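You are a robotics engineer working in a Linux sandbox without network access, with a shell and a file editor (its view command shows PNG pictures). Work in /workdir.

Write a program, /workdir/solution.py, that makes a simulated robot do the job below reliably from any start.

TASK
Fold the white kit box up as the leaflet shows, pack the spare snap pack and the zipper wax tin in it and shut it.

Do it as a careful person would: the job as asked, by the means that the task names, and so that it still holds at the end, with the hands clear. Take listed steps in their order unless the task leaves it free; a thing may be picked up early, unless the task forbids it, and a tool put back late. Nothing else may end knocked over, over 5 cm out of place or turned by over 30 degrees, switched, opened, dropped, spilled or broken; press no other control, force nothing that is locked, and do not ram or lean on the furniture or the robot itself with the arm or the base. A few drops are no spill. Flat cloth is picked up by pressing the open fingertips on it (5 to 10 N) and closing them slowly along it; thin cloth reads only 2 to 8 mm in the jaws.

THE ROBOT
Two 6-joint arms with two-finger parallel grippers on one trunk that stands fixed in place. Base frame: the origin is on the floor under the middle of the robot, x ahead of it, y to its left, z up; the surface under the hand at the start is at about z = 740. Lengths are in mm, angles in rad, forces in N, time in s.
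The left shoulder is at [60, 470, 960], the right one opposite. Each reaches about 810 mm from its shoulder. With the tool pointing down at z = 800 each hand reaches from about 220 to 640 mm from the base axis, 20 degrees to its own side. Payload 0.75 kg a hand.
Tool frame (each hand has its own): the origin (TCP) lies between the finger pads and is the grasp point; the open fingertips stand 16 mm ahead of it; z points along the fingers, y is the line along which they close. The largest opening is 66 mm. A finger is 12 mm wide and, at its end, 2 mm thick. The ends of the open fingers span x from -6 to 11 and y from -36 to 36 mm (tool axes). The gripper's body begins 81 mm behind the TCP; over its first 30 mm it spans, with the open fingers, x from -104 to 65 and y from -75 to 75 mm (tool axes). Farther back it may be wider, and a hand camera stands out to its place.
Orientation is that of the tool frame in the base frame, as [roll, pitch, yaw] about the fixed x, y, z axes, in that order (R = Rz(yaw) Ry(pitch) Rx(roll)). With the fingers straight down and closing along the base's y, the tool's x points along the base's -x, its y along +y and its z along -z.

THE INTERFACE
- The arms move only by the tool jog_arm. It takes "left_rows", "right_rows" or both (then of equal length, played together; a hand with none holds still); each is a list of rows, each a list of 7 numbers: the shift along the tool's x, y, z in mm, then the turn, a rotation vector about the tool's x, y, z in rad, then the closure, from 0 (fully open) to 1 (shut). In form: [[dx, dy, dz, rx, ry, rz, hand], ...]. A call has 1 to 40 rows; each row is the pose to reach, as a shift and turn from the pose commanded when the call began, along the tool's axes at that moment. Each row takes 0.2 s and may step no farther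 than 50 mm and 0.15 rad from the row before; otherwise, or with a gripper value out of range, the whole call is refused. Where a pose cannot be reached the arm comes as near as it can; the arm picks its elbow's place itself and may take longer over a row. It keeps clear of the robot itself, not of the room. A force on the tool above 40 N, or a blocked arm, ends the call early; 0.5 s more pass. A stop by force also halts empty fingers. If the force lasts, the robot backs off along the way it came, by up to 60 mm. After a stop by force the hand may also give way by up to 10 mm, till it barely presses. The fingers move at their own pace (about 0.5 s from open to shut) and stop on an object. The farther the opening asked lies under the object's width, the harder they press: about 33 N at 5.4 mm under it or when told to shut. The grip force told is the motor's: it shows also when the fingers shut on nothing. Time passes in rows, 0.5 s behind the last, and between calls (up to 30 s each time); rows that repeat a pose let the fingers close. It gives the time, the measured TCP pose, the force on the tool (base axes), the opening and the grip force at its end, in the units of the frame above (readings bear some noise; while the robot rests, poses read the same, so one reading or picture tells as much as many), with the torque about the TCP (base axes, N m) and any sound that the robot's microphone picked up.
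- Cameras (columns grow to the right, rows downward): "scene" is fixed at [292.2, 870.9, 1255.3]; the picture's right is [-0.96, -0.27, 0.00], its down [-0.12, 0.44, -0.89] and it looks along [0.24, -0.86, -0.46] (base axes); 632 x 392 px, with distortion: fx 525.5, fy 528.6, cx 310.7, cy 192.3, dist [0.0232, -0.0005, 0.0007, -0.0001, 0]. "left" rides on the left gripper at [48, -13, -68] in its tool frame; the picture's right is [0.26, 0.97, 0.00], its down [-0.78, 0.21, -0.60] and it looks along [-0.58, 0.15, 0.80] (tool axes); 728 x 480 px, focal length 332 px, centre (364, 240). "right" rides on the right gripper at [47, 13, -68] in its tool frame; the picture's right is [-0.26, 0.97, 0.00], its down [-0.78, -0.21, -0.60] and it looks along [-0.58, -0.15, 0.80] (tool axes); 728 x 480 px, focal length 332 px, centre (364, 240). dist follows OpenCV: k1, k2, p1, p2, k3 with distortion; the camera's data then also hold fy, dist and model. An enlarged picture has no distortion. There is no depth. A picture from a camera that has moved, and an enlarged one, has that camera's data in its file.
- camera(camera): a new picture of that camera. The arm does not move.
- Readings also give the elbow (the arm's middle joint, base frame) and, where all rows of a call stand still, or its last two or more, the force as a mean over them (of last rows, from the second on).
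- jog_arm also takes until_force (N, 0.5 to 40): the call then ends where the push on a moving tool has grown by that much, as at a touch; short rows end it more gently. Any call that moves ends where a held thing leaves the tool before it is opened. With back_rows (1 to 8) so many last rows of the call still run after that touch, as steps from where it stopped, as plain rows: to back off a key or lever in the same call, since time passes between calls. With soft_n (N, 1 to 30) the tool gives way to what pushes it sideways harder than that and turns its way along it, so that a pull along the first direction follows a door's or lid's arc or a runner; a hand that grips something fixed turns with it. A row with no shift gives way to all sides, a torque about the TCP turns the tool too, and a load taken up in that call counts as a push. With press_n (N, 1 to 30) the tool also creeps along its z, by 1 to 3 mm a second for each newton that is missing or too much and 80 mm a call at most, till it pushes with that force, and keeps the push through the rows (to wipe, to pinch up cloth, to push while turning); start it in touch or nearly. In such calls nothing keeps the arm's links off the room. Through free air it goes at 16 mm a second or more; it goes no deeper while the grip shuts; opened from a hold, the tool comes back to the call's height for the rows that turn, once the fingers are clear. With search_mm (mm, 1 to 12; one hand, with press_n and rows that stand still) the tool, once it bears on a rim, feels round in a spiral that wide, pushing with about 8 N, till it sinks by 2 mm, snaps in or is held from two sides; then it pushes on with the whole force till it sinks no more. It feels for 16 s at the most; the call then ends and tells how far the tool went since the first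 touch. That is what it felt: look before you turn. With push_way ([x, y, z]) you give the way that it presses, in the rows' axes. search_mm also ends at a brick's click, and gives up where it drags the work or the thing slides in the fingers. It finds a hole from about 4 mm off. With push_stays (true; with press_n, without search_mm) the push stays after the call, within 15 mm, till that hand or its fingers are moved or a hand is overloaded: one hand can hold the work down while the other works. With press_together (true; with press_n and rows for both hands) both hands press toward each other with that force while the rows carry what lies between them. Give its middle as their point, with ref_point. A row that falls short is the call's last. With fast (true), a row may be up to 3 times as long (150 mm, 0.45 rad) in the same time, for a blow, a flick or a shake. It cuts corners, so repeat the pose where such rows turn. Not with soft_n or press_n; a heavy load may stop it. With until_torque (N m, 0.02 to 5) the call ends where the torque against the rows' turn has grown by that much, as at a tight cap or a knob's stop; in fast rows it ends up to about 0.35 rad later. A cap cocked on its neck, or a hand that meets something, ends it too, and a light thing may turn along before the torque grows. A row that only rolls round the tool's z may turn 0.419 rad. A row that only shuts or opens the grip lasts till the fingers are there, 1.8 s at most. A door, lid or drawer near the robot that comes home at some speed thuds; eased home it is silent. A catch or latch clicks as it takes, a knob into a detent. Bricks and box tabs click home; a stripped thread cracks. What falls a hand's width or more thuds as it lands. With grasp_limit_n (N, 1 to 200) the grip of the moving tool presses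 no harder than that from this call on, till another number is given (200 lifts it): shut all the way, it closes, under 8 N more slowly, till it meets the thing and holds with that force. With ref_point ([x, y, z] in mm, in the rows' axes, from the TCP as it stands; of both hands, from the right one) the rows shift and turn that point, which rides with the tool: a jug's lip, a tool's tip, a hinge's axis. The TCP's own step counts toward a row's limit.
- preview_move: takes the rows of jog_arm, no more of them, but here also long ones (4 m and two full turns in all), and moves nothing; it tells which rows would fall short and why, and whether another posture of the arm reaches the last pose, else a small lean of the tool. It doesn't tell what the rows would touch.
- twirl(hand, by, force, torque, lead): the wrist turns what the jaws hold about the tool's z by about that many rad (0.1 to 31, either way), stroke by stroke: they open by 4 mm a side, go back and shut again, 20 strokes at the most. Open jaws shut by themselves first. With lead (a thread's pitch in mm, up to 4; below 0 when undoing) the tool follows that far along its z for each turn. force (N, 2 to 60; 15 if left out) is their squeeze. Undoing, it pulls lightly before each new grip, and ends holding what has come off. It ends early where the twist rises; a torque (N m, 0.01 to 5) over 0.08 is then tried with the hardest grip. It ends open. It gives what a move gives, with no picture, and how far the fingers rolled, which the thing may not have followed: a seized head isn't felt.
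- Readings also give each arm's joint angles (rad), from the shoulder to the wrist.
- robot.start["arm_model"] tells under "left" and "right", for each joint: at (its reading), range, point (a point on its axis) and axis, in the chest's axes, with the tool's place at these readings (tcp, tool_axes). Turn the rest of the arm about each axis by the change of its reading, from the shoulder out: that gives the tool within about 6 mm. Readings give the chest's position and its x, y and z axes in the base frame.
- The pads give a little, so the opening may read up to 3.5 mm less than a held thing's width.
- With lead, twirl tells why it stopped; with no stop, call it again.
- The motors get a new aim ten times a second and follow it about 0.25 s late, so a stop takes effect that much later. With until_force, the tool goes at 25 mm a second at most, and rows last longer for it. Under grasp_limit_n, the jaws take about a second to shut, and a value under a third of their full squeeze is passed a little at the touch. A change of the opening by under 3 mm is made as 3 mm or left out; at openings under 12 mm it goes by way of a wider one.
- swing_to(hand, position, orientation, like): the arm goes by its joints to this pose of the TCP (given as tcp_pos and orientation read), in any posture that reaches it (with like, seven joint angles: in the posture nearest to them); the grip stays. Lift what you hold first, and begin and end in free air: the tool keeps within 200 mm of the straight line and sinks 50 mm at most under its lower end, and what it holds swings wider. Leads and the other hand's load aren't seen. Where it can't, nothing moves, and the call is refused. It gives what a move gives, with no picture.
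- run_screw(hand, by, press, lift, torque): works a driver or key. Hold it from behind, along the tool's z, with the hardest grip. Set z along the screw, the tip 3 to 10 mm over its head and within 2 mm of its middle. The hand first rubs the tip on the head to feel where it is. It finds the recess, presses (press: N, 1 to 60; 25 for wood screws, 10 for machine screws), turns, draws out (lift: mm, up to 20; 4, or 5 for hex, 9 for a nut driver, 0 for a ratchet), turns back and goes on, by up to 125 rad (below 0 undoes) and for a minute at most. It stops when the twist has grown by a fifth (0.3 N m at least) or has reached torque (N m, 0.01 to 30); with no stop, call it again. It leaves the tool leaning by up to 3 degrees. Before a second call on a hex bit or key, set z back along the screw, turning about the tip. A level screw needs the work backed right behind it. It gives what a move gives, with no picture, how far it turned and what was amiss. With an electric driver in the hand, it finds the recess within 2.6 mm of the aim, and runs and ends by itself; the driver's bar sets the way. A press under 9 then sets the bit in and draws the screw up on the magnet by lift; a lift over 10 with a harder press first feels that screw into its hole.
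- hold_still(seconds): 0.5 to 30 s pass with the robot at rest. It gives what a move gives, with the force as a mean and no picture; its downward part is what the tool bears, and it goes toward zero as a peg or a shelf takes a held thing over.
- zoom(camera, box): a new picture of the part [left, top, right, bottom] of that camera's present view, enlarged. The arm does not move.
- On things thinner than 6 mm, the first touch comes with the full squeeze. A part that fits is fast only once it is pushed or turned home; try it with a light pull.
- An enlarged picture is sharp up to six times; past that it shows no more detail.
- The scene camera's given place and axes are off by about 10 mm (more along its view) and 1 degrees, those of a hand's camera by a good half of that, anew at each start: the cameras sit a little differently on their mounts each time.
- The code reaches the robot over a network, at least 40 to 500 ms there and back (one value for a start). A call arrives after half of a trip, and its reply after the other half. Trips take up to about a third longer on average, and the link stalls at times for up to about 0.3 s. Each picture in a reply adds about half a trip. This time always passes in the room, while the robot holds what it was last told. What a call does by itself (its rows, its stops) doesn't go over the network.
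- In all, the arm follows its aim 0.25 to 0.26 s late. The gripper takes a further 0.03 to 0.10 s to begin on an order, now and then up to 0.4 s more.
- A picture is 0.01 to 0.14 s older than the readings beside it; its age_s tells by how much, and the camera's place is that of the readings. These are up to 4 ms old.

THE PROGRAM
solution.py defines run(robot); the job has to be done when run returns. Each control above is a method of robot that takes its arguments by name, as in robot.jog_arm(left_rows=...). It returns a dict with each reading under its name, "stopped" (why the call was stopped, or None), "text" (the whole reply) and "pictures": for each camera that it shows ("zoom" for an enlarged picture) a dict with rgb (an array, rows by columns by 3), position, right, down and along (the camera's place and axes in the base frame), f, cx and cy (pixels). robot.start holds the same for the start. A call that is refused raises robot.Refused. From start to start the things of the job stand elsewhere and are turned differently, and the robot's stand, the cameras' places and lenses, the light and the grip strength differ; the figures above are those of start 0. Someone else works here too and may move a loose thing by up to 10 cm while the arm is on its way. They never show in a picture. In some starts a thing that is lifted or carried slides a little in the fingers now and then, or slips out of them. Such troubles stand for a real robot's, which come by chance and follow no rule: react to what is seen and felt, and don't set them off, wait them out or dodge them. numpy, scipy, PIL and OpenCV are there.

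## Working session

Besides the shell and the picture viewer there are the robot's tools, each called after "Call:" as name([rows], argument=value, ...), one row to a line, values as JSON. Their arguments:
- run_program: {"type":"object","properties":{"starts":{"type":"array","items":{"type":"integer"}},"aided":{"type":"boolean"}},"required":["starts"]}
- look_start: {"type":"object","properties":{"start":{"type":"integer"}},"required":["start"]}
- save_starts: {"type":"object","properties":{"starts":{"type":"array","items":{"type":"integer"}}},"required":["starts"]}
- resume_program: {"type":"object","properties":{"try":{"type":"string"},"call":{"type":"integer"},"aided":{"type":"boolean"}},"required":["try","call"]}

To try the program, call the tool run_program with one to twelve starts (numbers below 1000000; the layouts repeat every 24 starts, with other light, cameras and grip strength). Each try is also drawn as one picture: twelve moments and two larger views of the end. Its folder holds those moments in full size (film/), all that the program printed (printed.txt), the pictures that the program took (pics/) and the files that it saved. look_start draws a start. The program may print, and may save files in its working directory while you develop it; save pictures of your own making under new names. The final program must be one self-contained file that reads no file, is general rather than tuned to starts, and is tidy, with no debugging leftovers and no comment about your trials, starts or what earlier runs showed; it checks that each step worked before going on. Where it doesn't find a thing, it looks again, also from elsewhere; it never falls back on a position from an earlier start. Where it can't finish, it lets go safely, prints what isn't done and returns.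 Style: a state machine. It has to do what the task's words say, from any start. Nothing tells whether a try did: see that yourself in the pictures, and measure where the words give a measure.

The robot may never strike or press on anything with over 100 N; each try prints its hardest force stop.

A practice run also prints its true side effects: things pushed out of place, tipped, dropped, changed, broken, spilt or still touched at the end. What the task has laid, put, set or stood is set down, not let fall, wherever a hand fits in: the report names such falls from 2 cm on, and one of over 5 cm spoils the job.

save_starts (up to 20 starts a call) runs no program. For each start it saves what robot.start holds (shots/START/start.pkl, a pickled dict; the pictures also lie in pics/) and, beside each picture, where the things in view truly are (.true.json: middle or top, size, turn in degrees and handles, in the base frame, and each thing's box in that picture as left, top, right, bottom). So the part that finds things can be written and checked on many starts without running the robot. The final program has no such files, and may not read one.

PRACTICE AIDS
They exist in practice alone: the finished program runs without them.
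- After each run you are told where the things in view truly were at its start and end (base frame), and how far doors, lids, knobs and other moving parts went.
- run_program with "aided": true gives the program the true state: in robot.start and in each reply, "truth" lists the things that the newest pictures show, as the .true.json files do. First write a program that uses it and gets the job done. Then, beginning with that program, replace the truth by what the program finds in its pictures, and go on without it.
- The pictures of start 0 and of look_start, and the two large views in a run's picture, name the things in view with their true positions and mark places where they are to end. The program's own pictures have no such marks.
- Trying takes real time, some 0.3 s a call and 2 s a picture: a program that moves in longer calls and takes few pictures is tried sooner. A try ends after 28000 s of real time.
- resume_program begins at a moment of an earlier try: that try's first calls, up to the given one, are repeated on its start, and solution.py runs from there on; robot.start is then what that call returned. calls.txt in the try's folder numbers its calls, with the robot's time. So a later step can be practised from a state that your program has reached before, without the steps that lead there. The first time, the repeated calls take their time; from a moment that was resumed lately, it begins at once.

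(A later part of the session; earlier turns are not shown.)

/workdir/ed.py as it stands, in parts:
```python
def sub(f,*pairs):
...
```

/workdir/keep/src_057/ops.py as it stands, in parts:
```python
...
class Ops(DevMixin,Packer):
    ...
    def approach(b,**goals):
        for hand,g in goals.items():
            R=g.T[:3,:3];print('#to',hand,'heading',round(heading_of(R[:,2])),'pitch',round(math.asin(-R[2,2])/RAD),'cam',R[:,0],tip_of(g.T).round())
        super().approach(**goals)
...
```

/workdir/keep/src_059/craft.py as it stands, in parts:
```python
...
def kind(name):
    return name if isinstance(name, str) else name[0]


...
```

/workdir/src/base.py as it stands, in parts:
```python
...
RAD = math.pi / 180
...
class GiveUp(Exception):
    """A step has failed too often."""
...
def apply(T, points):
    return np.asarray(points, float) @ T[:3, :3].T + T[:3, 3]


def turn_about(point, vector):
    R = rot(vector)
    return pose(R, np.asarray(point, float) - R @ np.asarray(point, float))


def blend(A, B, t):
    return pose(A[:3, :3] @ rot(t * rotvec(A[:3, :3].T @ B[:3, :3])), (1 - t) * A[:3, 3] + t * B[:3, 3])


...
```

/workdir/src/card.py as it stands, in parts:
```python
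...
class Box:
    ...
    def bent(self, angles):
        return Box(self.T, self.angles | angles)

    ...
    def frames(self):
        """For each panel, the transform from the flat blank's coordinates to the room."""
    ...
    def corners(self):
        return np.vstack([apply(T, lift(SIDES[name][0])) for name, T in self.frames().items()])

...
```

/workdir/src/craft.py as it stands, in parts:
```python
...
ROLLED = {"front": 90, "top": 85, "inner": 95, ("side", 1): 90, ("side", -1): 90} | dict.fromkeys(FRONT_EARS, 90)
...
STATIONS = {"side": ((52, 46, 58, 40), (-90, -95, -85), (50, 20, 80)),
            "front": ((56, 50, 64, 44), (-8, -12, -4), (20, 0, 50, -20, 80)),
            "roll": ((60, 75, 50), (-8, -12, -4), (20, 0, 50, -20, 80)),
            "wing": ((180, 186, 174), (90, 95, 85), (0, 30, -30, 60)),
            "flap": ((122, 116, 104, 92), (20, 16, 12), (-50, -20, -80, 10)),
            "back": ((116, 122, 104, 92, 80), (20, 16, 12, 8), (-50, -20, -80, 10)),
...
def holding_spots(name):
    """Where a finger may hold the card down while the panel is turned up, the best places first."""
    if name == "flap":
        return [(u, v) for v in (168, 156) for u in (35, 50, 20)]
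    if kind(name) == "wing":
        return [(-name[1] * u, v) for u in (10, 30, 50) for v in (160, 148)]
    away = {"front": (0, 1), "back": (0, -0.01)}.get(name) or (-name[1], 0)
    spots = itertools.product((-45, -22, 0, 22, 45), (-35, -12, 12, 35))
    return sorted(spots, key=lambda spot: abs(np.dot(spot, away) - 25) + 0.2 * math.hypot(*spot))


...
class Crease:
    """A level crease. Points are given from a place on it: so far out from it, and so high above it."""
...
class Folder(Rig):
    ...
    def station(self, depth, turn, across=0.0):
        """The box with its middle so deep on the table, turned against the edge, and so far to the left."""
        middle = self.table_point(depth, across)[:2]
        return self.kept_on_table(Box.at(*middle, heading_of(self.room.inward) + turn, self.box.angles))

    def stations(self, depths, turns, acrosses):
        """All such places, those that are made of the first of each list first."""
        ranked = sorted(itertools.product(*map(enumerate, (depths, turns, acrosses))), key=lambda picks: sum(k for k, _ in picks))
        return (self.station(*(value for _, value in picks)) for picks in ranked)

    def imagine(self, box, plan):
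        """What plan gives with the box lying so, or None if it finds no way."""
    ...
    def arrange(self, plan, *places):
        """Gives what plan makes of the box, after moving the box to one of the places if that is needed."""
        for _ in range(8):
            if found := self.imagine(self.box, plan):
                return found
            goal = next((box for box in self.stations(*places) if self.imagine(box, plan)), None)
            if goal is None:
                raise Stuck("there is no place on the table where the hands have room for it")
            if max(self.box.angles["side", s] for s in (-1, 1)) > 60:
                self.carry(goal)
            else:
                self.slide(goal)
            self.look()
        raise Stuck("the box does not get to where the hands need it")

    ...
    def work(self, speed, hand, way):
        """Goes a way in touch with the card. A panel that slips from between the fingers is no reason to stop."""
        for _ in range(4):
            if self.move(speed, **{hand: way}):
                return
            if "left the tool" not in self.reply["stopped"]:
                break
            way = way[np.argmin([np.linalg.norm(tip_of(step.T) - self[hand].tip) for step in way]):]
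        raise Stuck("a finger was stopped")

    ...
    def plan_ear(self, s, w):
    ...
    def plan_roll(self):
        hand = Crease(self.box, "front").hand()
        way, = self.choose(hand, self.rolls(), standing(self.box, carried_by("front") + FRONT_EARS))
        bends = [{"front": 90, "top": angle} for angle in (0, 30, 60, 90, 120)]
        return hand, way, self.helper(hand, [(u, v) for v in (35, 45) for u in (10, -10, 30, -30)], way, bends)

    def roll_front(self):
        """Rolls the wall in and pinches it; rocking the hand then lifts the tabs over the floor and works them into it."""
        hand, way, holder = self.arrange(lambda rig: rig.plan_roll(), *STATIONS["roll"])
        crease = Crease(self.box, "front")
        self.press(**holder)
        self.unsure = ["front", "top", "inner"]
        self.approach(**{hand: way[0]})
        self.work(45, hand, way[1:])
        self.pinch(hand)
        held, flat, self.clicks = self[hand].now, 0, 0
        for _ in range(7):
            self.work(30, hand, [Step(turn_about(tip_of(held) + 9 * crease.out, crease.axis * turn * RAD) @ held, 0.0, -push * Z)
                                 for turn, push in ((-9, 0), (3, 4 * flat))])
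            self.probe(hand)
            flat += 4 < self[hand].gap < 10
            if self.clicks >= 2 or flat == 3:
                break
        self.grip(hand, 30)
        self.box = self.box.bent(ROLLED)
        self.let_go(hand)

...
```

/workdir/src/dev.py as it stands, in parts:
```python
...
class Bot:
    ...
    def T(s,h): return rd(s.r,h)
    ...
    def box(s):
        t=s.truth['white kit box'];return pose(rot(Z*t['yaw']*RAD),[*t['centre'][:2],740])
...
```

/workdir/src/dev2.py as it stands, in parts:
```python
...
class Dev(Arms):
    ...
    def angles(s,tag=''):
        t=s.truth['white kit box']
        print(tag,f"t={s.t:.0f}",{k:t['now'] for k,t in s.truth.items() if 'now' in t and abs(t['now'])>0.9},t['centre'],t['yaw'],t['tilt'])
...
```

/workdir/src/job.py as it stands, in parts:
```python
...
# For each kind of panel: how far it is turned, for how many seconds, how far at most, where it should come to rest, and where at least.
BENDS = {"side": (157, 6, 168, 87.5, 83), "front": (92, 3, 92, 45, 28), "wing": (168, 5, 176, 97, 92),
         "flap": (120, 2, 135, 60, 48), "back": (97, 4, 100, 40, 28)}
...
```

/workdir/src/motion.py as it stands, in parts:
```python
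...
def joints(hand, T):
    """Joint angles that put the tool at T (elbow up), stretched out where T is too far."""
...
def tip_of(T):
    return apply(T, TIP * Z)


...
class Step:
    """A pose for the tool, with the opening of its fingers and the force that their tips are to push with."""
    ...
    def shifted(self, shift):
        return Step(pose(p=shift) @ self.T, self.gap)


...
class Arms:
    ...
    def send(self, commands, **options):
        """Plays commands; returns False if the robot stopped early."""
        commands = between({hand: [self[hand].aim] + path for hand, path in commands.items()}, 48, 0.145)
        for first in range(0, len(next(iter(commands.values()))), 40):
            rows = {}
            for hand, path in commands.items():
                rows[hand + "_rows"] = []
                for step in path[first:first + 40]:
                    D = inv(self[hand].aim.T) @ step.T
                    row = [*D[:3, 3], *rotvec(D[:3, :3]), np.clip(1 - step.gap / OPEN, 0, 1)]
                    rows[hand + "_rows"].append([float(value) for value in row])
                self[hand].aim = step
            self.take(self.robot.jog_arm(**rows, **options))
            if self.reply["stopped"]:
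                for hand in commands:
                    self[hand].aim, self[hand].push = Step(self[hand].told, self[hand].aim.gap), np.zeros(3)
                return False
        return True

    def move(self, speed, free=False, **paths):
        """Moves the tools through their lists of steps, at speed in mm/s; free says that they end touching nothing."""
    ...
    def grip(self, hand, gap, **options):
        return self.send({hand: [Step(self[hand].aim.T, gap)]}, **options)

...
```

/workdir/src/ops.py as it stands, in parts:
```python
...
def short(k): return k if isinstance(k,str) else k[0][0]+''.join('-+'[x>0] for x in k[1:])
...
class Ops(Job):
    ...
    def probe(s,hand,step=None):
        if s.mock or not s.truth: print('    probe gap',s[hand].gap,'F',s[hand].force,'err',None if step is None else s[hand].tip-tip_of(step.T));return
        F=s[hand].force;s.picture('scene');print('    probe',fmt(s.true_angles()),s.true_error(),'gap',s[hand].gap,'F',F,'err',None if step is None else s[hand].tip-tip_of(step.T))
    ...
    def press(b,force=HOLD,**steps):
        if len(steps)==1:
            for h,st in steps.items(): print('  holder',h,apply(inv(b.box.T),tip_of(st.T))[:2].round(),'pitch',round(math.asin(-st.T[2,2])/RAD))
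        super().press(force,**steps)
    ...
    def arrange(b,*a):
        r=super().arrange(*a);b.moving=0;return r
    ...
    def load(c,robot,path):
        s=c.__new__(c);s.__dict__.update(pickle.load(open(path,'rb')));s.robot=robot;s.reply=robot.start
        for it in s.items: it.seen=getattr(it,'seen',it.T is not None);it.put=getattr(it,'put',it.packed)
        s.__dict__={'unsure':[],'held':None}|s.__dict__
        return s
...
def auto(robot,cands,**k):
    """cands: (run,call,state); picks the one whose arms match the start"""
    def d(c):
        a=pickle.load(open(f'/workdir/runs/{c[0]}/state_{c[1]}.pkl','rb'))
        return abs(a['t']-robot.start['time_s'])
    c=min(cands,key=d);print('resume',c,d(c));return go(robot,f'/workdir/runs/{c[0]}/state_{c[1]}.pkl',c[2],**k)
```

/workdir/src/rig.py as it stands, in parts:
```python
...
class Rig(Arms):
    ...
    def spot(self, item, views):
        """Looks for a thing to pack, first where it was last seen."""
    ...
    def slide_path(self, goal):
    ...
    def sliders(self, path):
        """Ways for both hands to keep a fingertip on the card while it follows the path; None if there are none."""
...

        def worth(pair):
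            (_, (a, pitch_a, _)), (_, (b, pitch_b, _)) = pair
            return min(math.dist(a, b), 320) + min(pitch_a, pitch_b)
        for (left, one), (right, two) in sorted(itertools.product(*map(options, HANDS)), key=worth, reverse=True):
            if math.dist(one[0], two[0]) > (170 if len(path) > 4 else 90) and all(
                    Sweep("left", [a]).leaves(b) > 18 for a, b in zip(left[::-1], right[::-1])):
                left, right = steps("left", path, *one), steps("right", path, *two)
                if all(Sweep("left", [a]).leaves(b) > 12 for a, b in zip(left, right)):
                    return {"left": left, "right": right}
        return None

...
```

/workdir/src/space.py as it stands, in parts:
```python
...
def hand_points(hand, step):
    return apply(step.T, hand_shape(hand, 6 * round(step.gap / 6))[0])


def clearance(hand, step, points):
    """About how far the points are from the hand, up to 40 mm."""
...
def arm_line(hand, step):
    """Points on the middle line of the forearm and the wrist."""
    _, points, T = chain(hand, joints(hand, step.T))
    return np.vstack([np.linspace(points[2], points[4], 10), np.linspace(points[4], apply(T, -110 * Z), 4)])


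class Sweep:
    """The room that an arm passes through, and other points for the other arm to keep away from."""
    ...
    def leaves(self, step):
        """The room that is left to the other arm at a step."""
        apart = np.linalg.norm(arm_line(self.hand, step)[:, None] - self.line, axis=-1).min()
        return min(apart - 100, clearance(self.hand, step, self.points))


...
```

```bash
cd /workdir && cat > t34.py <<'E'
from plan import *
def looks(run):
    f=open(f'runs/{run}/looks.pkl','rb');L=[]
    while True:
        try: L.append(pickle.load(f))
        except EOFError: return L
def rel(l,r):
    a,b=arm_line('left',l),arm_line('right',r);D=np.linalg.norm(a[:,None]-b,axis=-1)
    return f"line {D.min():.0f} at {np.unravel_index(D.argmin(),D.shape)} hands {clearance('left',l,hand_points('right',r)):.0f}"
if __name__=='__main__':
  for run in ('066_start5015','062_start47','066_start47'):
    L=looks(run)
    for l in L[:6]:
        h=l['hands'];print(run,l['n'],l['box'].T[:2,3],round(l['box'].yaw),*[(tip_of(h[k].T),joints(k,h[k].T).round(2).tolist()) for k in HANDS],rel(h['left'],h['right']))
    b=Ops.load(type('R',(),{'start':{}}),sorted(glob.glob(f'runs/{run}/state_*.pkl'),key=lambda p:int(p.split('_')[-1][:-4]))[0])
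    b.box=L[1]['box'];goal=b.station(52,-90,50);path=b.slide_path(goal);path.append(Box(blend(path[-2].T,path[-1].T,1.3),goal.angles))
    while not (ways:=b.sliders(path)): path=path[:max(2,len(path)*2//3)]
    for l,r in zip(ways['left'],ways['right']): print('   ',tip_of(l.T),tip_of(r.T),rel(l,r))
E
python t34.py; grep -n "out of reach" runs/062_start47/log.txt | head -3 | cut -c1-200
```

```text
066_start5015 37 [457.9 135.8] 9 (array([330.7, 225.9, 981. ]), [-0.66, -0.13, 1.96, -0.14, 1.06, 0.51]) (array([ 337.3, -209.8,  986.3]), [0.7, -0.11, 1.93, 0.1, 1.03, -0.51]) line 499 at (np.int64(13), np.int64(13)) hands 40
066_start5015 52 [400.8  55. ] -23 (array([329.2, 220.5, 980.9]), [-0.67, -0.12, 1.95, -0.14, 1.06, 0.51]) (array([ 329.5, -220.3,  981. ]), [0.68, -0.12, 1.96, 0.14, 1.06, -0.51]) line 505 at (np.int64(13), np.int64(13)) hands 40
066_start5015 69 [315.7  51.9] -92 (array([481.1,  48.4, 839.2]), [-0.78, 0.68, 1.29, -0.01, 0.77, 1.27]) (array([364.8,  89.6, 809.8]), [1.07, 0.84, 1.12, -0.0, 0.72, -0.01]) line 122 at (np.int64(13), np.int64(13)) hands 4
066_start5015 74 [338.7  30.1] -74 (array([481.1,  48.4, 839.2]), [-0.78, 0.68, 1.29, -0.01, 0.77, 1.27]) (array([364.8,  89.6, 809.8]), [1.07, 0.84, 1.12, -0.0, 0.72, -0.01]) line 122 at (np.int64(13), np.int64(13)) hands 4
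066_start5015 104 [339.1  29.9] -74 (array([327.3, 219.4, 979.3]), [-0.68, -0.12, 1.95, -0.15, 1.06, 0.51]) (array([ 330.6, -218.9,  986.9]), [0.67, -0.13, 1.94, 0.15, 1.06, -0.53]) line 504 at (np.int64(13), np.int64(13)) hands 40
066_start5015 127 [339.2  25.2] -75 (array([329.2, 219.3, 981.6]), [-0.68, -0.12, 1.95, -0.14, 1.07, 0.52]) (array([ 330.5, -219.5,  979.7]), [0.67, -0.12, 1.95, 0.15, 1.06, -0.52]) line 502 at (np.int64(13), np.int64(13)) hands 40
    [545.3 232.  743.7] [366.5 126.2 746.6] line 237 at (np.int64(12), np.int64(13)) hands 27
    [552.3 203.1 743.7] [358.8 124.8 746.6] line 229 at (np.int64(12), np.int64(13)) hands 29
    [556.3 171.7 743.7] [352.3 122.6 746.6] line 219 at (np.int64(12), np.int64(13)) hands 38
    [556.9 138.3 743.7] [346.8 119.7 746.6] line 209 at (np.int64(11), np.int64(13)) hands 38
    [553.9 103.3 743.7] [342.1 115.9 746.6] line 198 at (np.int64(11), np.int64(13)) hands 22
    [547.1  67.4 743.7] [338.1 111.  746.6] line 186 at (np.int64(11), np.int64(13)) hands 18
    [547.9  40.3 743.7] [346.2 114.1 746.6] line 170 at (np.int64(8), np.int64(12)) hands 27
    [544.8  13.3 743.7] [354.8 116.  746.6] line 149 at (np.int64(7), np.int64(11)) hands 26
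    [537.9 -13.  743.7] [363.5 116.7 746.6] line 127 at (np.int64(7), np.int64(11)) hands 25
    [534.8 -20.6 743.7] [366.  116.6 746.6] line 120 at (np.int64(7), np.int64(11)) hands 22
062_start47 38 [457.4 135.2] 9 (array([331.7, 220.7, 987.5]), [-0.68, -0.13, 1.94, -0.12, 1.07, 0.52]) (array([ 335.1, -211.1,  982.6]), [0.7, -0.12, 1.95, 0.12, 1.02, -0.51]) line 496 at (np.int64(13), np.int64(13)) hands 40
062_start47 53 [366.2  55. ] -32 (array([330.1, 219.9, 981.4]), [-0.67, -0.12, 1.95, -0.15, 1.06, 0.51]) (array([ 329.2, -220.4,  981.4]), [0.67, -0.13, 1.96, 0.15, 1.06, -0.52]) line 505 at (np.int64(13), np.int64(13)) hands 40
062_start47 58 [404.   53.9] -23 (array([330.1, 219.9, 981.4]), [-0.67, -0.12, 1.95, -0.15, 1.06, 0.51]) (array([ 329.2, -220.4,  981.4]), [0.67, -0.13, 1.96, 0.15, 1.06, -0.52]) line 505 at (np.int64(13), np.int64(13)) hands 40
062_start47 74 [315.  52.] -93 (array([486.4,  38.2, 834.5]), [-0.79, 0.72, 1.25, 0.0, 0.76, 1.31]) (array([362.3,  81.9, 810.4]), [1.07, 0.82, 1.16, -0.0, 0.72, -0.02]) line 124 at (np.int64(13), np.int64(13)) hands 4
062_start47 79 [345.   29.3] -69 (array([486.4,  38.2, 834.5]), [-0.79, 0.72, 1.25, 0.0, 0.76, 1.31]) (array([362.3,  81.9, 810.4]), [1.07, 0.82, 1.16, -0.0, 0.72, -0.02]) line 124 at (np.int64(13), np.int64(13)) hands 4
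062_start47 111 [345.6  28.8] -69 (array([331.3, 216.9, 986.4]), [-0.67, -0.13, 1.95, -0.16, 1.05, 0.53]) (array([ 325.2, -219.7,  971.7]), [0.69, -0.11, 1.97, 0.12, 1.05, -0.48]) line 501 at (np.int64(13), np.int64(13)) hands 40
    [388.6 271.4 743.9] [464.7  -7.2 742.8] line 311 at (np.int64(13), np.int64(13)) hands 40
    [408.1 260.8 743.9] [442.9 -26.5 742.8] line 312 at (np.int64(13), np.int64(13)) hands 40
    [427.2 246.4 743.9] [419.8 -43.5 742.8] line 313 at (np.int64(13), np.int64(13)) hands 40
    [445.3 228.3 743.9] [396.  -58.1 742.8] line 313 at (np.int64(13), np.int64(13)) hands 40
    [462.  206.6 743.9] [371.6 -70.3 742.8] line 313 at (np.int64(13), np.int64(13)) hands 40
    [481.1 187.8 743.9] [351.3 -73.6 742.8] line 312 at (np.int64(13), np.int64(13)) hands 40
    [500.3 169.8 743.9] [333.9 -70.7 742.8] line 310 at (np.int64(13), np.int64(13)) hands 40
    [516.8 149.2 743.9] [317.1 -65.3 742.8] line 309 at (np.int64(13), np.int64(13)) hands 40
    [520.9 142.5 743.9] [312.  -63.2 742.8] line 308 at (np.int64(13), np.int64(13)) hands 40
066_start47 38 [459.  136.9] 10 (array([330.1, 227.9, 981.8]), [-0.66, -0.13, 1.96, -0.13, 1.07, 0.52]) (array([ 338.4, -211.4,  981.4]), [0.7, -0.11, 1.94, 0.11, 1.01, -0.52]) line 502 at (np.int64(13), np.int64(13)) hands 40
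066_start47 53 [368.1  55.8] -32 (array([328.8, 222.1, 981.6]), [-0.68, -0.13, 1.95, -0.13, 1.07, 0.51]) (array([ 328.9, -220.7,  979.8]), [0.67, -0.12, 1.96, 0.15, 1.06, -0.52]) line 506 at (np.int64(13), np.int64(13)) hands 40
066_start47 58 [404.5  58.3] -22 (array([328.8, 222.1, 981.6]), [-0.68, -0.13, 1.95, -0.13, 1.07, 0.51]) (array([ 328.9, -220.7,  979.8]), [0.67, -0.12, 1.96, 0.15, 1.06, -0.52]) line 506 at (np.int64(13), np.int64(13)) hands 40
066_start47 74 [316.6  52. ] -92 (array([329.9, 221.5, 978.7]), [-0.67, -0.12, 1.96, -0.14, 1.06, 0.51]) (array([ 328.3, -221.3,  981.3]), [0.68, -0.13, 1.96, 0.14, 1.06, -0.51]) line 506 at (np.int64(13), np.int64(13)) hands 40
066_start47 79 [349.5  34.4] -68 (array([329.9, 221.5, 978.7]), [-0.67, -0.12, 1.96, -0.14, 1.06, 0.51]) (array([ 328.3, -221.3,  981.3]), [0.68, -0.13, 1.96, 0.14, 1.06, -0.51]) line 506 at (np.int64(13), np.int64(13)) hands 40
066_start47 106 [346.9  28.1] -68 (array([329.6, 221.2, 982.5]), [-0.68, -0.13, 1.95, -0.13, 1.06, 0.51]) (array([ 330.5, -221.2,  979.2]), [0.67, -0.12, 1.96, 0.14, 1.05, -0.53]) line 506 at (np.int64(13), np.int64(13)) hands 40
    [389.  272.2 743.9] [466.9  -5.9 742.8] line 311 at (np.int64(13), np.int64(13)) hands 40
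    [408.4 261.7 743.9] [445.2 -25.3 742.8] line 312 at (np.int64(13), np.int64(13)) hands 40
    [427.5 247.4 743.9] [422.3 -42.6 742.8] line 313 at (np.int64(13), np.int64(13)) hands 40
    [445.6 229.4 743.9] [398.5 -57.4 742.8] line 313 at (np.int64(13), np.int64(13)) hands 40
    [462.3 207.8 743.9] [374.3 -69.7 742.8] line 313 at (np.int64(13), np.int64(13)) hands 40
    [481.5 189.3 743.9] [354.1 -73.3 742.8] line 312 at (np.int64(13), np.int64(13)) hands 40
    [500.8 171.5 743.9] [336.7 -70.5 742.8] line 310 at (np.int64(13), np.int64(13)) hands 40
    [517.4 151.1 743.9] [319.9 -65.3 742.8] line 309 at (np.int64(13), np.int64(13)) hands 40
    [521.6 144.5 743.9] [314.8 -63.3 742.8] line 308 at (np.int64(13), np.int64(13)) hands 40
14:  ! 69 ['right hand out of reach, approached as far as the arm can: row 2 (row 2: the arm would meet the other arm; short by 33.0 mm and 0.017 rad)']
15:  ! 70 ['left hand out of reach, approached as far as the arm can: row 3 (row 3: the arm would meet the other arm; short by 3.0 mm and 0.017 rad)']
20:  ! 81 ['right hand out of reach, approached as far as the arm can: row 1 (row 1: the arm would meet the other arm; short by 6.0 mm and 0.052 rad)']
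```

```bash
cd /workdir && cat ed.py && cat > e.py <<'E'
from ed import sub
sub('motion.py',
('''            if self.reply["stopped"]:
                for hand in commands:''','''            if self.reply["stopped"] or "out of reach" in self.reply["text"]:
                for hand in commands:'''),
('''        """Plays commands; returns False if the robot stopped early."""''','''        """Plays commands; returns False if the robot stopped early or fell short."""'''))
sub('craft.py',
('''            if "left the tool" not in self.reply["stopped"]:''','''            if "left the tool" not in self.reply["text"]:'''),
('''    away = {"front": (0, 1), "back": (0, -0.01)}.get(name) or (-name[1], 0)
    spots = itertools.product((-45, -22, 0, 22, 45), (-35, -12, 12, 35))
    return sorted(spots, key=lambda spot: abs(np.dot(spot, away) - 25) + 0.2 * math.hypot(*spot))
''','''    if kind(name) == "side":
        return [(-name[1] * u, v) for u in (22, 0) for v in (12, -12, 35)]
    spots = itertools.product((-45, -22, 0, 22, 45), (-35, -12, 12, 35))
    return sorted(spots, key=lambda spot: (name == "front") * abs(spot[1] - 25) + 0.2 * math.hypot(*spot))
'''),
('''            goal = next((box for box in self.stations(*places) if self.imagine(box, plan)), None)
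''','''            others = (box for box in self.stations(*places) if np.abs(box.corners() - self.box.corners()).max() > 10)
            goal = next((box for box in others if self.imagine(box, plan)), None)
'''),
(('''        held, flat, self.clicks = self[hand].now, 0, 0''','''        self.grip(hand, 30)
        self.box = self.box.bent(ROLLED)'''),
'''        held, strokes, self.clicks = self[hand].now, 0, 0
        rocking = [Step(turn_about(tip_of(held) + 9 * crease.out, crease.axis * turn * RAD) @ held, 0.0) for turn in (-9, 3)]
        for _ in range(8):
            self.work(30, hand, rocking)
            self.probe(hand)
            if self.clicks < 2 and 4 < self[hand].gap < 10:
                self.stroke_down(hand, held)
                strokes += 1
            if self.clicks >= 2 or strokes == 3:
                break
'''),
('''    def roll_front(self):''','''    def stroke_down(self, hand, held):
        """Slides down the double wall with a light pinch, which draws its inner half and the tabs toward the floor."""
        self.grip(hand, 14)
        self.move(30, True, **{hand: [Step(held, 14.0).shifted(8 * Z)]})
        self.grip(hand, 0, grasp_limit_n=12)
        self.probe(hand)
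        self.work(20, hand, [Step(held, 0.0, -18 * Z)])
        self.probe(hand,Step(held))
        self.move(40, **{hand: [Step(self[hand].now, 0.0)]})
        self.grip(hand, 0, grasp_limit_n=200)

    def roll_front(self):'''))
sub('rig.py',
('''                if all(Sweep("left", [a]).leaves(b) > 12 for a, b in zip(left, right)):''',
'''                if all(Sweep("left", [a]).leaves(b) > 12 and a.T[1, 3] > b.T[1, 3] - 30 for a, b in zip(left, right)):'''))
sub('job.py',('"side": (157, 6, 168, 87.5, 83)','"side": (158, 6, 168, 88.5, 85)'))
E
python e.py; grep -n "self.grip(hand, 30)" -B16 -A4 src/craft.py; grep -n "text" src/ops.py | head
```

```text
def sub(f,*pairs):
    s=open('/workdir/src/'+f).read()
    for a,b in pairs:
        if isinstance(a,tuple):
            i=s.index(a[0]);j=s.index(a[1],i) if a[1] else len(s);s=s[:i]+b+s[j:]
        else:
            assert s.count(a)==1,(f,a,s.count(a));s=s.replace(a,b)
    open('/workdir/src/'+f,'w').write(s)
298-        crease = Crease(self.box, "front")
299-        self.press(**holder)
300-        self.unsure = ["front", "top", "inner"]
301-        self.approach(**{hand: way[0]})
302-        self.work(45, hand, way[1:])
303-        self.pinch(hand)
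304-        held, strokes, self.clicks = self[hand].now, 0, 0
305-        rocking = [Step(turn_about(tip_of(held) + 9 * crease.out, crease.axis * turn * RAD) @ held, 0.0) for turn in (-9, 3)]
306-        for _ in range(8):
307-            self.work(30, hand, rocking)
308-            self.probe(hand)
309-            if self.clicks < 2 and 4 < self[hand].gap < 10:
310-                self.stroke_down(hand, held)
311-                strokes += 1
312-            if self.clicks >= 2 or strokes == 3:
313-                break
314:        self.grip(hand, 30)
315-        self.box = self.box.bent(ROLLED)
316-        self.let_go(hand)
317-
318-    def presser(self, spots, height):
28:        e=[l for l in extra(r) if l.strip()] if 'text' in r else []
```

```bash
cd /workdir && cat > solution.py <<'E'
import sys; sys.path.insert(0,'/workdir/src')
from ops import *
def run(robot):
    auto(robot,[('066_start46',306,'roll')],cap=400,stop='wings')
E
```

```text
(no output)
```

Call:
resume_program(try="066_start46", call=306, aided=true)

```text
start 46: the program ran to its end; ended at 761 s after 95 calls; force stops 0; side effects: wj kit box is still touched; wj kit box front is still touched; wj kit box inner is still touched; picture: runs/067_start46/film.png
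truly, at the start (base frame, mm): white kit box middle [370.0, -21.0, 741.0], turned -6.0 degrees; spare snap pack middle [547.0, -222.0, 749.0], turned -143.0 degrees; white kit box inside top [371.0, -20.0, 743.0], turned -6.0 degrees; zipper wax tin middle [456.0, -292.0, 749.0], turned 74.0 degrees; white kit box back wall middle [380.0, 72.0, 741.0], turned to -0.0 degrees (shut 90.0, open 0.0); white kit box left back ear middle [267.0, 83.0, 741.0], turned to 0.0 degrees (shut 90.0, open 0.0); white kit box left side middle [257.0, -9.0, 741.0], turned to -0.0 degrees (shut 90.0, open 0.0); white kit box lid middle [390.0, 161.0, 741.0], turned to -0.0 degrees (shut 90.0, open 0.0); white kit box right back ear middle [494.0, 59.0, 741.0], turned to 0.0 degrees (shut 90.0, open 0.0); white kit box right side middle [484.0, -34.0, 741.0], turned to 0.0 degrees (shut 90.0, open 0.0); white kit box front wall middle [360.0, -115.0, 741.0], turned to -0.0 degrees (shut 90.0, open 0.0); white kit box left lid wing middle [288.0, 175.0, 741.0], turned to 0.0 degrees (shut 90.0, open 0.0); white kit box left front ear middle [247.0, -101.0, 741.0], turned to -0.0 degrees (shut 90.0, open 0.0); white kit box wall top middle [357.0, -146.0, 741.0], turned to -0.0 degrees (shut 90.0, open 0.0); white kit box right lid wing middle [492.0, 153.0, 741.0], turned to 0.0 degrees (shut 90.0, open 0.0); white kit box right front ear middle [474.0, -126.0, 741.0], turned to -0.0 degrees (shut 90.0, open 0.0)
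truly, at the end (base frame, mm): white kit box middle [323.0, 27.0, 742.0], turned -7.0 degrees; spare snap pack middle [547.0, -222.0, 749.0], turned -143.0 degrees; white kit box inside top [324.0, 29.0, 743.0], turned -7.0 degrees; zipper wax tin middle [456.0, -292.0, 749.0], turned 74.0 degrees; white kit box wall top middle [315.0, -35.0, 799.0], turned to 55.9 degrees (shut 90.0, open 0.0); white kit box inner wall middle [316.0, -32.0, 773.0], turned to 121.5 degrees (shut 90.0, open 0.0); white kit box front wall middle [315.0, -39.0, 769.0], turned to 90.5 degrees (shut 90.0, open 0.0); white kit box back wall middle [335.0, 121.0, 742.0], turned to 0.1 degrees (shut 90.0, open 0.0); white kit box left back ear middle [274.0, 96.0, 770.0], turned to 92.4 degrees (shut 90.0, open 0.0); white kit box right front ear middle [373.0, -43.0, 770.0], turned to 90.0 degrees (shut 90.0, open 0.0); white kit box right back ear middle [389.0, 81.0, 770.0], turned to 93.5 degrees (shut 90.0, open 0.0); white kit box left front ear middle [258.0, -28.0, 770.0], turned to 90.0 degrees (shut 90.0, open 0.0); white kit box left side middle [237.0, 38.0, 769.0], turned to 88.8 degrees (shut 90.0, open 0.0); white kit box right side middle [410.0, 16.0, 769.0], turned to 87.9 degrees (shut 90.0, open 0.0); white kit box lid middle [347.0, 209.0, 742.0], turned to -0.1 degrees (shut 90.0, open 0.0); white kit box left lid wing middle [246.0, 225.0, 742.0], turned to 0.2 degrees (shut 90.0, open 0.0)
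truly, parts that move: white kit box back wall turns from 90 (shut) to 0 (open) degrees: -0 at the start, -14.8 to 3.2 on the way, 0.1 at the end; white kit box left back ear turns from 90 (shut) to 0 (open) degrees: 0 at the start, -41.2 to 161.3 on the way, 92.4 at the end; white kit box left side turns from 90 (shut) to 0 (open) degrees: -0 at the start, -0 to 150.1 on the way, 88.8 at the end; white kit box lid turns from 90 (shut) to 0 (open) degrees: -0 at the start, -0.2 to 10.6 on the way, -0.1 at the end; white kit box right back ear turns from 90 (shut) to 0 (open) degrees: 0 at the start, -20.5 to 159.5 on the way, 93.5 at the end; white kit box right side turns from 90 (shut) to 0 (open) degrees: 0 at the start, 0 to 143.8 on the way, 87.9 at the end; white kit box front wall turns from 90 (shut) to 0 (open) degrees: -0 at the start, -0.2 to 90.5 on the way, 90.5 at the end; white kit box left lid wing turns from 90 (shut) to 0 (open) degrees: 0 at the start, 0 to 0.3 on the way, 0.2 at the end
```

```bash
cd /workdir; cut -c1-200 runs/067_start46/log.txt; ls runs/067_start46/pics | tail -30
```

```text
resume ('066_start46', 306, 'roll') 0.8000000000000682
#== state roll call 306
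#-- rolling the front wall 1 call 306
  holder left [11. 40.] pitch 42
    confirm 435 0.83 [ 0.5  0.3 -0. ]
    probe front=90 top=35 inner=113 s+=85 tilt 0 true-est [ 5.2  0.9 -0.2] gap 20.2 F [ -8.  -19.2   7.3] err None
    probe front=90 top=53 inner=123 s+=87 tilt 0 true-est [6.2 3.9 0.8] gap 8.9 F [ -9.4 -20.   10.4] err None
  ! 324 ['stopped in row 2 (right hand): the held thing left the tool; the commanded pose is now the measured one']
    probe front=90 top=39 inner=124 s+=87 tilt 0 true-est [6.2 4.9 0.8] gap 12.8 F [-1.7 -2.4  0.3] err None
    probe front=90 top=52 inner=123 s+=87 tilt 0 true-est [6.2 4.9 0.8] gap 10.0 F [-0.5 -3.8 14.9] err [ 0.5 -6.6 -3.3]
    probe front=90 top=59 inner=120 back=3 tilt 3 true-est [ 9.2  8.9 -0.2] gap 8.2 F [ -6.9 -13.3  -0.8] err None
    probe front=90 top=45 inner=124 back=3 tilt 3 true-est [ 7.2 11.9 -0.2] gap 10.0 F [ 2.8  7.1 -0.5] err None
    probe front=90 top=56 inner=121 tilt 1 true-est [ 6.2  8.9 -0.2] gap 9.6 F [ 2.8  5.6 17.1] err [-1.4 -3.2 -0.2]
    probe front=90 top=60 inner=120 back=1 tilt 2 true-est [ 9.2 10.9 -1.2] gap 8.2 F [-5.1 -9.9  0.4] err None
    probe front=90 top=47 inner=124 back=3 tilt 3 true-est [ 7.2  9.9 -0.2] gap 9.8 F [ 2.8  5.9 -0.1] err None
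    probe front=90 top=59 inner=120 back=-1 tilt 1 true-est [ 7.2  7.9 -0.2] gap 9.2 F [ 2.1  6.4 12.9] err [-1.2 -5.6 -7.6]
look #361 t=697 front=52 top=33 inner=73 s-=89 e--=90 e-+=92 s+=85 e+-=83 e++=94 est: front=51 top=35 inner=73 fit 0.80 moved [4.6 1.8 0.3] tilt 0 true-est [ 3.6  0.1 -0.6]
    items [2. 1.] [ 7. -4.]
#== state roll call 361
#-- rolling the front wall 2 call 361
  holder left [-12.  40.] pitch 42
    confirm 377 0.75 [ 0.1  0.  -0. ]
    probe front=90 top=60 inner=119 tilt 0 true-est [ 4.6  2.1 -0.6] gap 8.2 F [ -7.7 -15.2   3.1] err None
    probe front=90 top=55 inner=122 tilt 0 true-est [ 4.6  2.1 -0.6] gap 9.6 F [4.8 8.2 0.1] err None
    probe front=90 top=60 inner=120 tilt 0 true-est [ 4.6  2.1 -0.6] gap 8.4 F [ 0.7  2.2 22.1] err [-1.  -1.9  3. ]
    probe front=90 top=60 inner=119 tilt 0 true-est [4.6 3.1 0.4] gap 8.2 F [ -7.7 -15.6   4. ] err None
    probe front=90 top=54 inner=122 tilt 0 true-est [5.6 4.1 0.4] gap 9.6 F [ 4.6  9.2 -4.7] err None
    probe front=90 top=60 inner=120 tilt 0 true-est [5.6 4.1 0.4] gap 9.1 F [ 7.1 11.  13.7] err [-1.3 -0.4 -1.2]
    probe front=90 top=60 inner=119 back=1 tilt 1 true-est [4.6 3.1 0.4] gap 8.2 F [ -7.4 -12.7   2.2] err None
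END cap
390_scene.json
390_scene.png
392_scene.json
392_scene.png
402_scene.json
402_scene.png
403_zoom.json
403_zoom.png
404_left.json
404_left.png
405_right.json
405_right.png
408_zoom.json
408_zoom.png
422_scene.json
422_scene.png
426_scene.json
426_scene.png
428_scene.json
428_scene.png
432_scene.json
432_scene.png
436_scene.json
436_scene.png
438_scene.json
438_scene.png
442_scene.json
442_scene.png
446_scene.json
446_scene.png
```

```bash
cd /workdir && cat > solution.py <<'E'
import sys; sys.path.insert(0,'/workdir/src')
from ops import *
import craft
def roll_front(self):
    hand, way, holder = self.arrange(lambda rig: rig.plan_roll(), *STATIONS["roll"])
    crease = Crease(self.box, "front")
    self.press(**holder)
    self.approach(**{hand: way[0]})
    self.work(45, hand, way[1:3])
    for st in way[3:]:
        self.work(45,hand,[st]);self.probe(hand,st)
    raise GiveUp('x')
Ops.roll_front=roll_front
def run(robot):
    auto(robot,[('066_start46',306,'roll')],cap=400,stop='wings')
E
for d in runs/062_start* runs/066_start*; do echo -n "${d#runs/} "; grep -B4 "state roll" $d/log.txt | grep look | head -1 | sed 's/.* t=[0-9]* //; s/ est.*//'; done
```

```text
062_start25 front=43 top=1 inner=1 s-=89 e--=93 e-+=93 s+=84 e+-=92 e++=93
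062_start33 front=46 top=1 inner=1 s-=89 e--=91 e-+=91 s+=85 e+-=94 e++=92
062_start35 front=44 top=1 inner=1 s-=90 e--=93 e-+=92 s+=84 e+-=94 e++=94
062_start36 front=45 top=1 inner=1 flap=1 s-=73 e--=73 e-+=93 s+=87 e+-=95 e++=92
062_start37 front=46 top=1 inner=1 s-=88 e--=91 e-+=92 s+=85 e+-=93 e++=94
062_start40 front=44 top=1 inner=1 s-=86 e--=86 e-+=93 s+=87 e+-=93 e++=93
062_start42 front=46 top=1 inner=1 s-=88 e--=95 e-+=92 s+=85 e+-=94 e++=92
062_start44 front=46 top=1 inner=1 s-=89 e--=94 e-+=94 s+=84 e+-=95 e++=92
062_start46 front=46 top=1 inner=1 s-=82 e--=83 e-+=92 s+=89 e+-=94 e++=92
062_start47 front=44 top=1 inner=1 s-=90 e--=93 e-+=92 s+=86 e+-=95 e++=94
066_start1003 front=46 top=1 inner=1 s-=89 e--=92 e-+=93 s+=85 e+-=94 e++=93
066_start2004 front=42 top=1 inner=1 s-=89 e--=93 e-+=92 s+=84 e+-=93 e++=92
066_start3005 front=46 top=1 inner=1 s-=89 e--=94 e-+=93 s+=85 e+-=93 e++=94
066_start35 front=44 top=1 inner=1 s-=88 e--=92 e-+=92 s+=83 e+-=95 e++=94
066_start40 front=44 top=1 inner=1 s-=85 e--=92 e-+=92 s+=88 e+-=92 e++=91
066_start4006 front=46 top=1 inner=1 s-=85 e--=94 e-+=92 s+=90 e+-=90 e++=92
066_start42 front=47 top=1 inner=1 s-=89 e--=93 e-+=93 s+=85 e+-=94 e++=94
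066_start46 front=46 top=1 inner=1 s-=89 e--=94 e-+=92 s+=80 e+-=82 e++=94
066_start47 front=44 top=1 inner=1 s-=89 e--=94 e-+=93 s+=85 e+-=92 e++=94
066_start5015 front=44 top=1 inner=1 s-=89 e--=94 e-+=93 s+=84 e+-=94 e++=92
```

Call:
resume_program(try="066_start46", call=306, aided=true)

```text
start 46: the program ran to its end; ended at 653 s after 30 calls; force stops 0; side effects: wj kit box is still touched; wj kit box inner is still touched; picture: runs/068_start46/film.png
truly, at the start (base frame, mm): white kit box middle [370.0, -21.0, 741.0], turned -6.0 degrees; spare snap pack middle [547.0, -222.0, 749.0], turned -143.0 degrees; white kit box inside top [371.0, -20.0, 743.0], turned -6.0 degrees; zipper wax tin middle [456.0, -292.0, 749.0], turned 74.0 degrees; white kit box back wall middle [380.0, 72.0, 741.0], turned to -0.0 degrees (shut 90.0, open 0.0); white kit box left back ear middle [267.0, 83.0, 741.0], turned to 0.0 degrees (shut 90.0, open 0.0); white kit box left side middle [257.0, -9.0, 741.0], turned to -0.0 degrees (shut 90.0, open 0.0); white kit box lid middle [390.0, 161.0, 741.0], turned to -0.0 degrees (shut 90.0, open 0.0); white kit box right back ear middle [494.0, 59.0, 741.0], turned to 0.0 degrees (shut 90.0, open 0.0); white kit box right side middle [484.0, -34.0, 741.0], turned to 0.0 degrees (shut 90.0, open 0.0); white kit box front wall middle [360.0, -115.0, 741.0], turned to -0.0 degrees (shut 90.0, open 0.0); white kit box left lid wing middle [288.0, 175.0, 741.0], turned to 0.0 degrees (shut 90.0, open 0.0); white kit box left front ear middle [247.0, -101.0, 741.0], turned to -0.0 degrees (shut 90.0, open 0.0); white kit box wall top middle [357.0, -146.0, 741.0], turned to -0.0 degrees (shut 90.0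, open 0.0); white kit box right lid wing middle [492.0, 153.0, 741.0], turned to 0.0 degrees (shut 90.0, open 0.0); white kit box right front ear middle [474.0, -126.0, 741.0], turned to -0.0 degrees (shut 90.0, open 0.0)
truly, at the end (base frame, mm): white kit box middle [318.0, 23.0, 741.0], turned -8.0 degrees; spare snap pack middle [547.0, -222.0, 749.0], turned -143.0 degrees; white kit box inside top [319.0, 25.0, 743.0], turned -8.0 degrees; zipper wax tin middle [456.0, -292.0, 749.0], turned 74.0 degrees; white kit box inner wall middle [311.0, -27.0, 778.0], turned to 115.0 degrees (shut 90.0, open 0.0); white kit box wall top middle [309.0, -41.0, 799.0], turned to 37.8 degrees (shut 90.0, open 0.0); white kit box front wall middle [309.0, -43.0, 769.0], turned to 89.5 degrees (shut 90.0, open 0.0); white kit box back wall middle [331.0, 116.0, 741.0], turned to 0.0 degrees (shut 90.0, open 0.0); white kit box right back ear middle [386.0, 75.0, 771.0], turned to 94.1 degrees (shut 90.0, open 0.0); white kit box right front ear middle [368.0, -48.0, 771.0], turned to 89.5 degrees (shut 90.0, open 0.0); white kit box left front ear middle [252.0, -31.0, 770.0], turned to 90.4 degrees (shut 90.0, open 0.0); white kit box left back ear middle [269.0, 93.0, 770.0], turned to 92.4 degrees (shut 90.0, open 0.0); white kit box right side middle [406.0, 11.0, 769.0], turned to 85.3 degrees (shut 90.0, open 0.0); white kit box left side middle [232.0, 35.0, 769.0], turned to 88.2 degrees (shut 90.0, open 0.0); white kit box lid middle [344.0, 205.0, 741.0], turned to -0.0 degrees (shut 90.0, open 0.0); white kit box right lid wing middle [446.0, 193.0, 742.0], turned to 0.1 degrees (shut 90.0, open 0.0)
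truly, parts that move: white kit box back wall turns from 90 (shut) to 0 (open) degrees: -0 at the start, -0 to -0 on the way, 0 at the end; white kit box left back ear turns from 90 (shut) to 0 (open) degrees: 0 at the start, 0 to 92.4 on the way, 92.4 at the end; white kit box left side turns from 90 (shut) to 0 (open) degrees: -0 at the start, -0 to 88.8 on the way, 88.2 at the end; white kit box lid turns from 90 (shut) to 0 (open) degrees: -0 at the start, -0 to -0 on the way, -0 at the end; white kit box right back ear turns from 90 (shut) to 0 (open) degrees: 0 at the start, 0 to 94.1 on the way, 94.1 at the end; white kit box right side turns from 90 (shut) to 0 (open) degrees: 0 at the start, 0 to 85.3 on the way, 85.3 at the end; white kit box front wall turns from 90 (shut) to 0 (open) degrees: -0 at the start, -0 to 91 on the way, 89.5 at the end; white kit box left lid wing turns from 90 (shut) to 0 (open) degrees: 0 at the start, 0 to 0.2 on the way, 0.2 at the end
```

```bash
cd /workdir; cut -c1-200 runs/068_start46/log.txt
```

```text
resume ('066_start46', 306, 'roll') 0.8000000000000682
#== state roll call 306
#-- rolling the front wall 1 call 306
  holder left [11. 40.] pitch 42
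    confirm 435 0.84 [ 0.5  0.3 -0. ]
    probe front=75 top=2 inner=2 s-=89 e--=94 e-+=92 s+=79 e+-=86 e++=94 tilt 0 true-est [ 4.2  0.9 -0.2] gap 57.6 F [ 0.1 -2.1 -4.8] err [ 0.6 -1.8 -1.8]
    probe front=86 top=4 inner=3 s-=89 e--=94 e-+=92 s+=79 e+-=89 e++=94 tilt 0 true-est [ 4.2  0.9 -0.2] gap 57.6 F [-3.3 -6.7  1.9] err [ 0.1 -2.9 -1.4]
    probe front=91 top=13 inner=11 s-=89 e--=94 e-+=92 s+=79 e+-=92 e++=94 tilt 0 true-est [ 4.2  0.9 -0.2] gap 60.5 F [-2.9 -6.6  3.1] err [ 1.5 -2.  -2.1]
    probe front=91 top=32 inner=13 s-=88 e--=105 e-+=92 s+=79 e+-=95 e++=94 tilt 0 true-est [ 4.2  0.9 -0.2] gap 60.6 F [-2.9 -7.4  5.5] err [ 2.6 -2.4  0.9]
    probe front=91 top=39 inner=29 s-=88 e--=105 e-+=92 s+=79 e+-=97 e++=94 tilt 0 true-est [ 4.2  0.9 -0.2] gap 63.6 F [-2.7 -8.7  6. ] err [ 2.8 -2.2  2.2]
    probe front=91 top=33 inner=57 s-=88 e--=105 e-+=92 s+=80 e+-=95 e++=94 tilt 0 true-est [ 4.2  0.9 -0.2] gap 63.7 F [-3.2 -8.2  4.8] err [ 2.6 -2.2  3. ]
    probe front=91 top=26 inner=79 s-=88 e--=102 e-+=92 s+=81 e+-=93 e++=94 tilt 0 true-est [ 4.2  0.9 -0.2] gap 56.8 F [-4.  -7.2  8.6] err [3.2 1.3 7.8]
    probe front=91 top=23 inner=95 e--=98 s+=82 tilt 0 true-est [ 4.2  0.9 -0.2] gap 45.4 F [ -7.1 -11.6  15.2] err [ 3.9  3.2 12. ]
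    probe front=89 top=28 inner=107 s+=84 tilt 0 true-est [ 4.2  0.9 -0.2] gap 35.2 F [ -4.3 -11.   16.9] err [ 4.4  3.8 13.4]
    probe front=90 top=36 inner=114 s+=85 tilt 0 true-est [ 4.2  0.9 -0.2] gap 25.9 F [-3.  -5.9 13.6] err [ 4.8  5.4 12.3]
END x
```

```bash
cd /workdir && cat > t35.py <<'E'
from plan import *
from t34 import looks
import re
for d in sorted(glob.glob('runs/062_start*')+glob.glob('runs/066_start*')):
    run=d[5:];L=looks(run)
    b=Ops.load(type('R',(),{'start':{}}),sorted(glob.glob(f'runs/{run}/state_*.pkl'),key=lambda p:int(p.split('_')[-1][:-4]))[0])
    out=[]
    for p,l in zip(L,L[1:]):
        if len(l['creases'])==2 and l['creases'][0][0]=='ear':
            _,s,w=e=l['creases'][0];b.box=p['box'];b.items=[]
            try: hand,way,holder=b.plan_ear(s,w)
            except Stuck: out.append('?');continue
            G=inv(b.box.bent({e:max(b.box.angles[e],-12),('side',s):b.box.angles['side',s]}).frames()[e])@way[0].T
            t=apply(G,[2.5,0,TIP]);tilt=math.degrees(math.asin(G[1,2]))*w
            out.append(f"{short(e)} v{abs(t[1]):.0f} t{tilt:+.0f} f{np.sign(G[2,1]):+.0f}: {l['true'][e]:.0f}/{l['true']['side',s]-p['true']['side',s]:+.0f}")
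    print(run,' | '.join(out),flush=True)
E
python t35.py
```

```text
062_start25 e-+ v101 t-0 f-1: 93/-5 | e-- v101 t+10 f+1: 93/-0 | e++ v101 t+0 f+1: 93/+2 | e+- v101 t+10 f-1: 92/-1
062_start33 e-+ v101 t+0 f-1: 91/-2 | e-- v101 t+10 f+1: 91/+0 | e++ v101 t-0 f+1: 92/-2 | e+- v101 t-0 f-1: 94/+0
062_start35 e-+ v101 t-0 f-1: 92/-3 | e-- v101 t+10 f+1: 93/-0 | e++ v101 t-0 f+1: 94/-1 | e+- v101 t-0 f-1: 94/-0
062_start36 e-+ v101 t-0 f-1: 93/-3 | e-- v87 t+10 f+1: 73/-10 | e++ v101 t+10 f+1: 93/-1 | e+- v101 t-0 f-1: 95/+0
062_start37 e-+ v101 t+0 f-1: 92/-4 | e-- v101 t+10 f+1: 91/+2 | e++ v101 t-0 f+1: 94/-1 | e+- v101 t+0 f-1: 94/+1
062_start40 e-+ v101 t+0 f-1: 93/-7 | e-- v101 t+18 f+1: 86/+2 | e++ v101 t-0 f+1: 93/-2 | e+- v101 t+10 f-1: 93/-1
062_start42 e-+ v101 t+0 f-1: 92/-2 | e-- v101 t-0 f+1: 95/+1 | e++ v101 t-0 f+1: 92/-2 | e+- v101 t-0 f-1: 94/+0
062_start44 e-+ v101 t+0 f-1: 94/-5 | e-- v101 t+0 f+1: 94/+2 | e++ v101 t+10 f+1: 92/-2 | e+- v101 t-0 f-1: 95/-0
062_start46 e-+ v101 t-0 f-1: 93/-6 | e-- v87 t+10 f+1: 83/-2 | e++ v101 t+10 f+1: 92/-4 | e+- v101 t+0 f-1: 94/+2
062_start47 e-+ v101 t-0 f-1: 92/-5 | e-- v101 t+10 f+1: 93/+2 | e++ v101 t+0 f+1: 94/-4 | e+- v101 t-0 f-1: 95/+3
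066_start1003 e-+ v101 t-0 f-1: 93/-5 | e-- v101 t+10 f+1: 92/+1 | e++ v101 t-0 f+1: 93/-2 | e+- v101 t+0 f-1: 94/+1
066_start2004 e-+ v101 t-0 f-1: 92/-5 | e-- v101 t+10 f+1: 93/-0 | e++ v101 t-0 f+1: 92/-2 | e+- v101 t+10 f-1: 93/-1
066_start3005 e-+ v101 t-0 f-1: 93/-4 | e-- v101 t+10 f+1: 94/-1 | e++ v101 t-0 f+1: 94/-1 | e+- v101 t-0 f-1: 93/+0
066_start35 e-+ v101 t+0 f-1: 92/-2 | e-- v101 t+10 f+1: 92/+0 | e++ v101 t-0 f+1: 94/+0 | e+- v101 t-0 f-1: 95/+0
066_start40 e-+ v101 t-0 f-1: 92/-9 | e-- v101 t+10 f+1: 92/+1 | e++ v101 t+0 f+1: 92/-2 | e+- v101 t+10 f-1: 92/-1
066_start4006 e-+ v101 t-0 f-1: 92/-1 | e-- v101 t-0 f+1: 94/+1 | e++ v101 t+0 f+1: 92/-4 | e+- v101 t+18 f-1: 90/-1
066_start42 e-+ v101 t-0 f-1: 93/-4 | e-- v101 t+0 f+1: 94/+1 | e++ v101 t-0 f+1: 94/-1 | e+- v101 t-0 f-1: 94/-0
066_start46 e-+ v101 t-0 f-1: 92/-3 | e-- v101 t+0 f+1: 94/+1 | e++ v101 t-0 f+1: 94/+0 | e+- v87 t+10 f-1: 82/-4
066_start47 e-+ v101 t-0 f-1: 93/-6 | e-- v101 t+0 f+1: 94/+3 | e++ v101 t+0 f+1: 94/+0 | e+- v101 t+10 f-1: 93/+1
066_start5015 e-+ v101 t-0 f-1: 94/-4 | e-- v101 t+10 f+1: 94/-0 | e++ v101 t-0 f+1: 92/-2 | e+- v101 t+0 f-1: 94/-1
```

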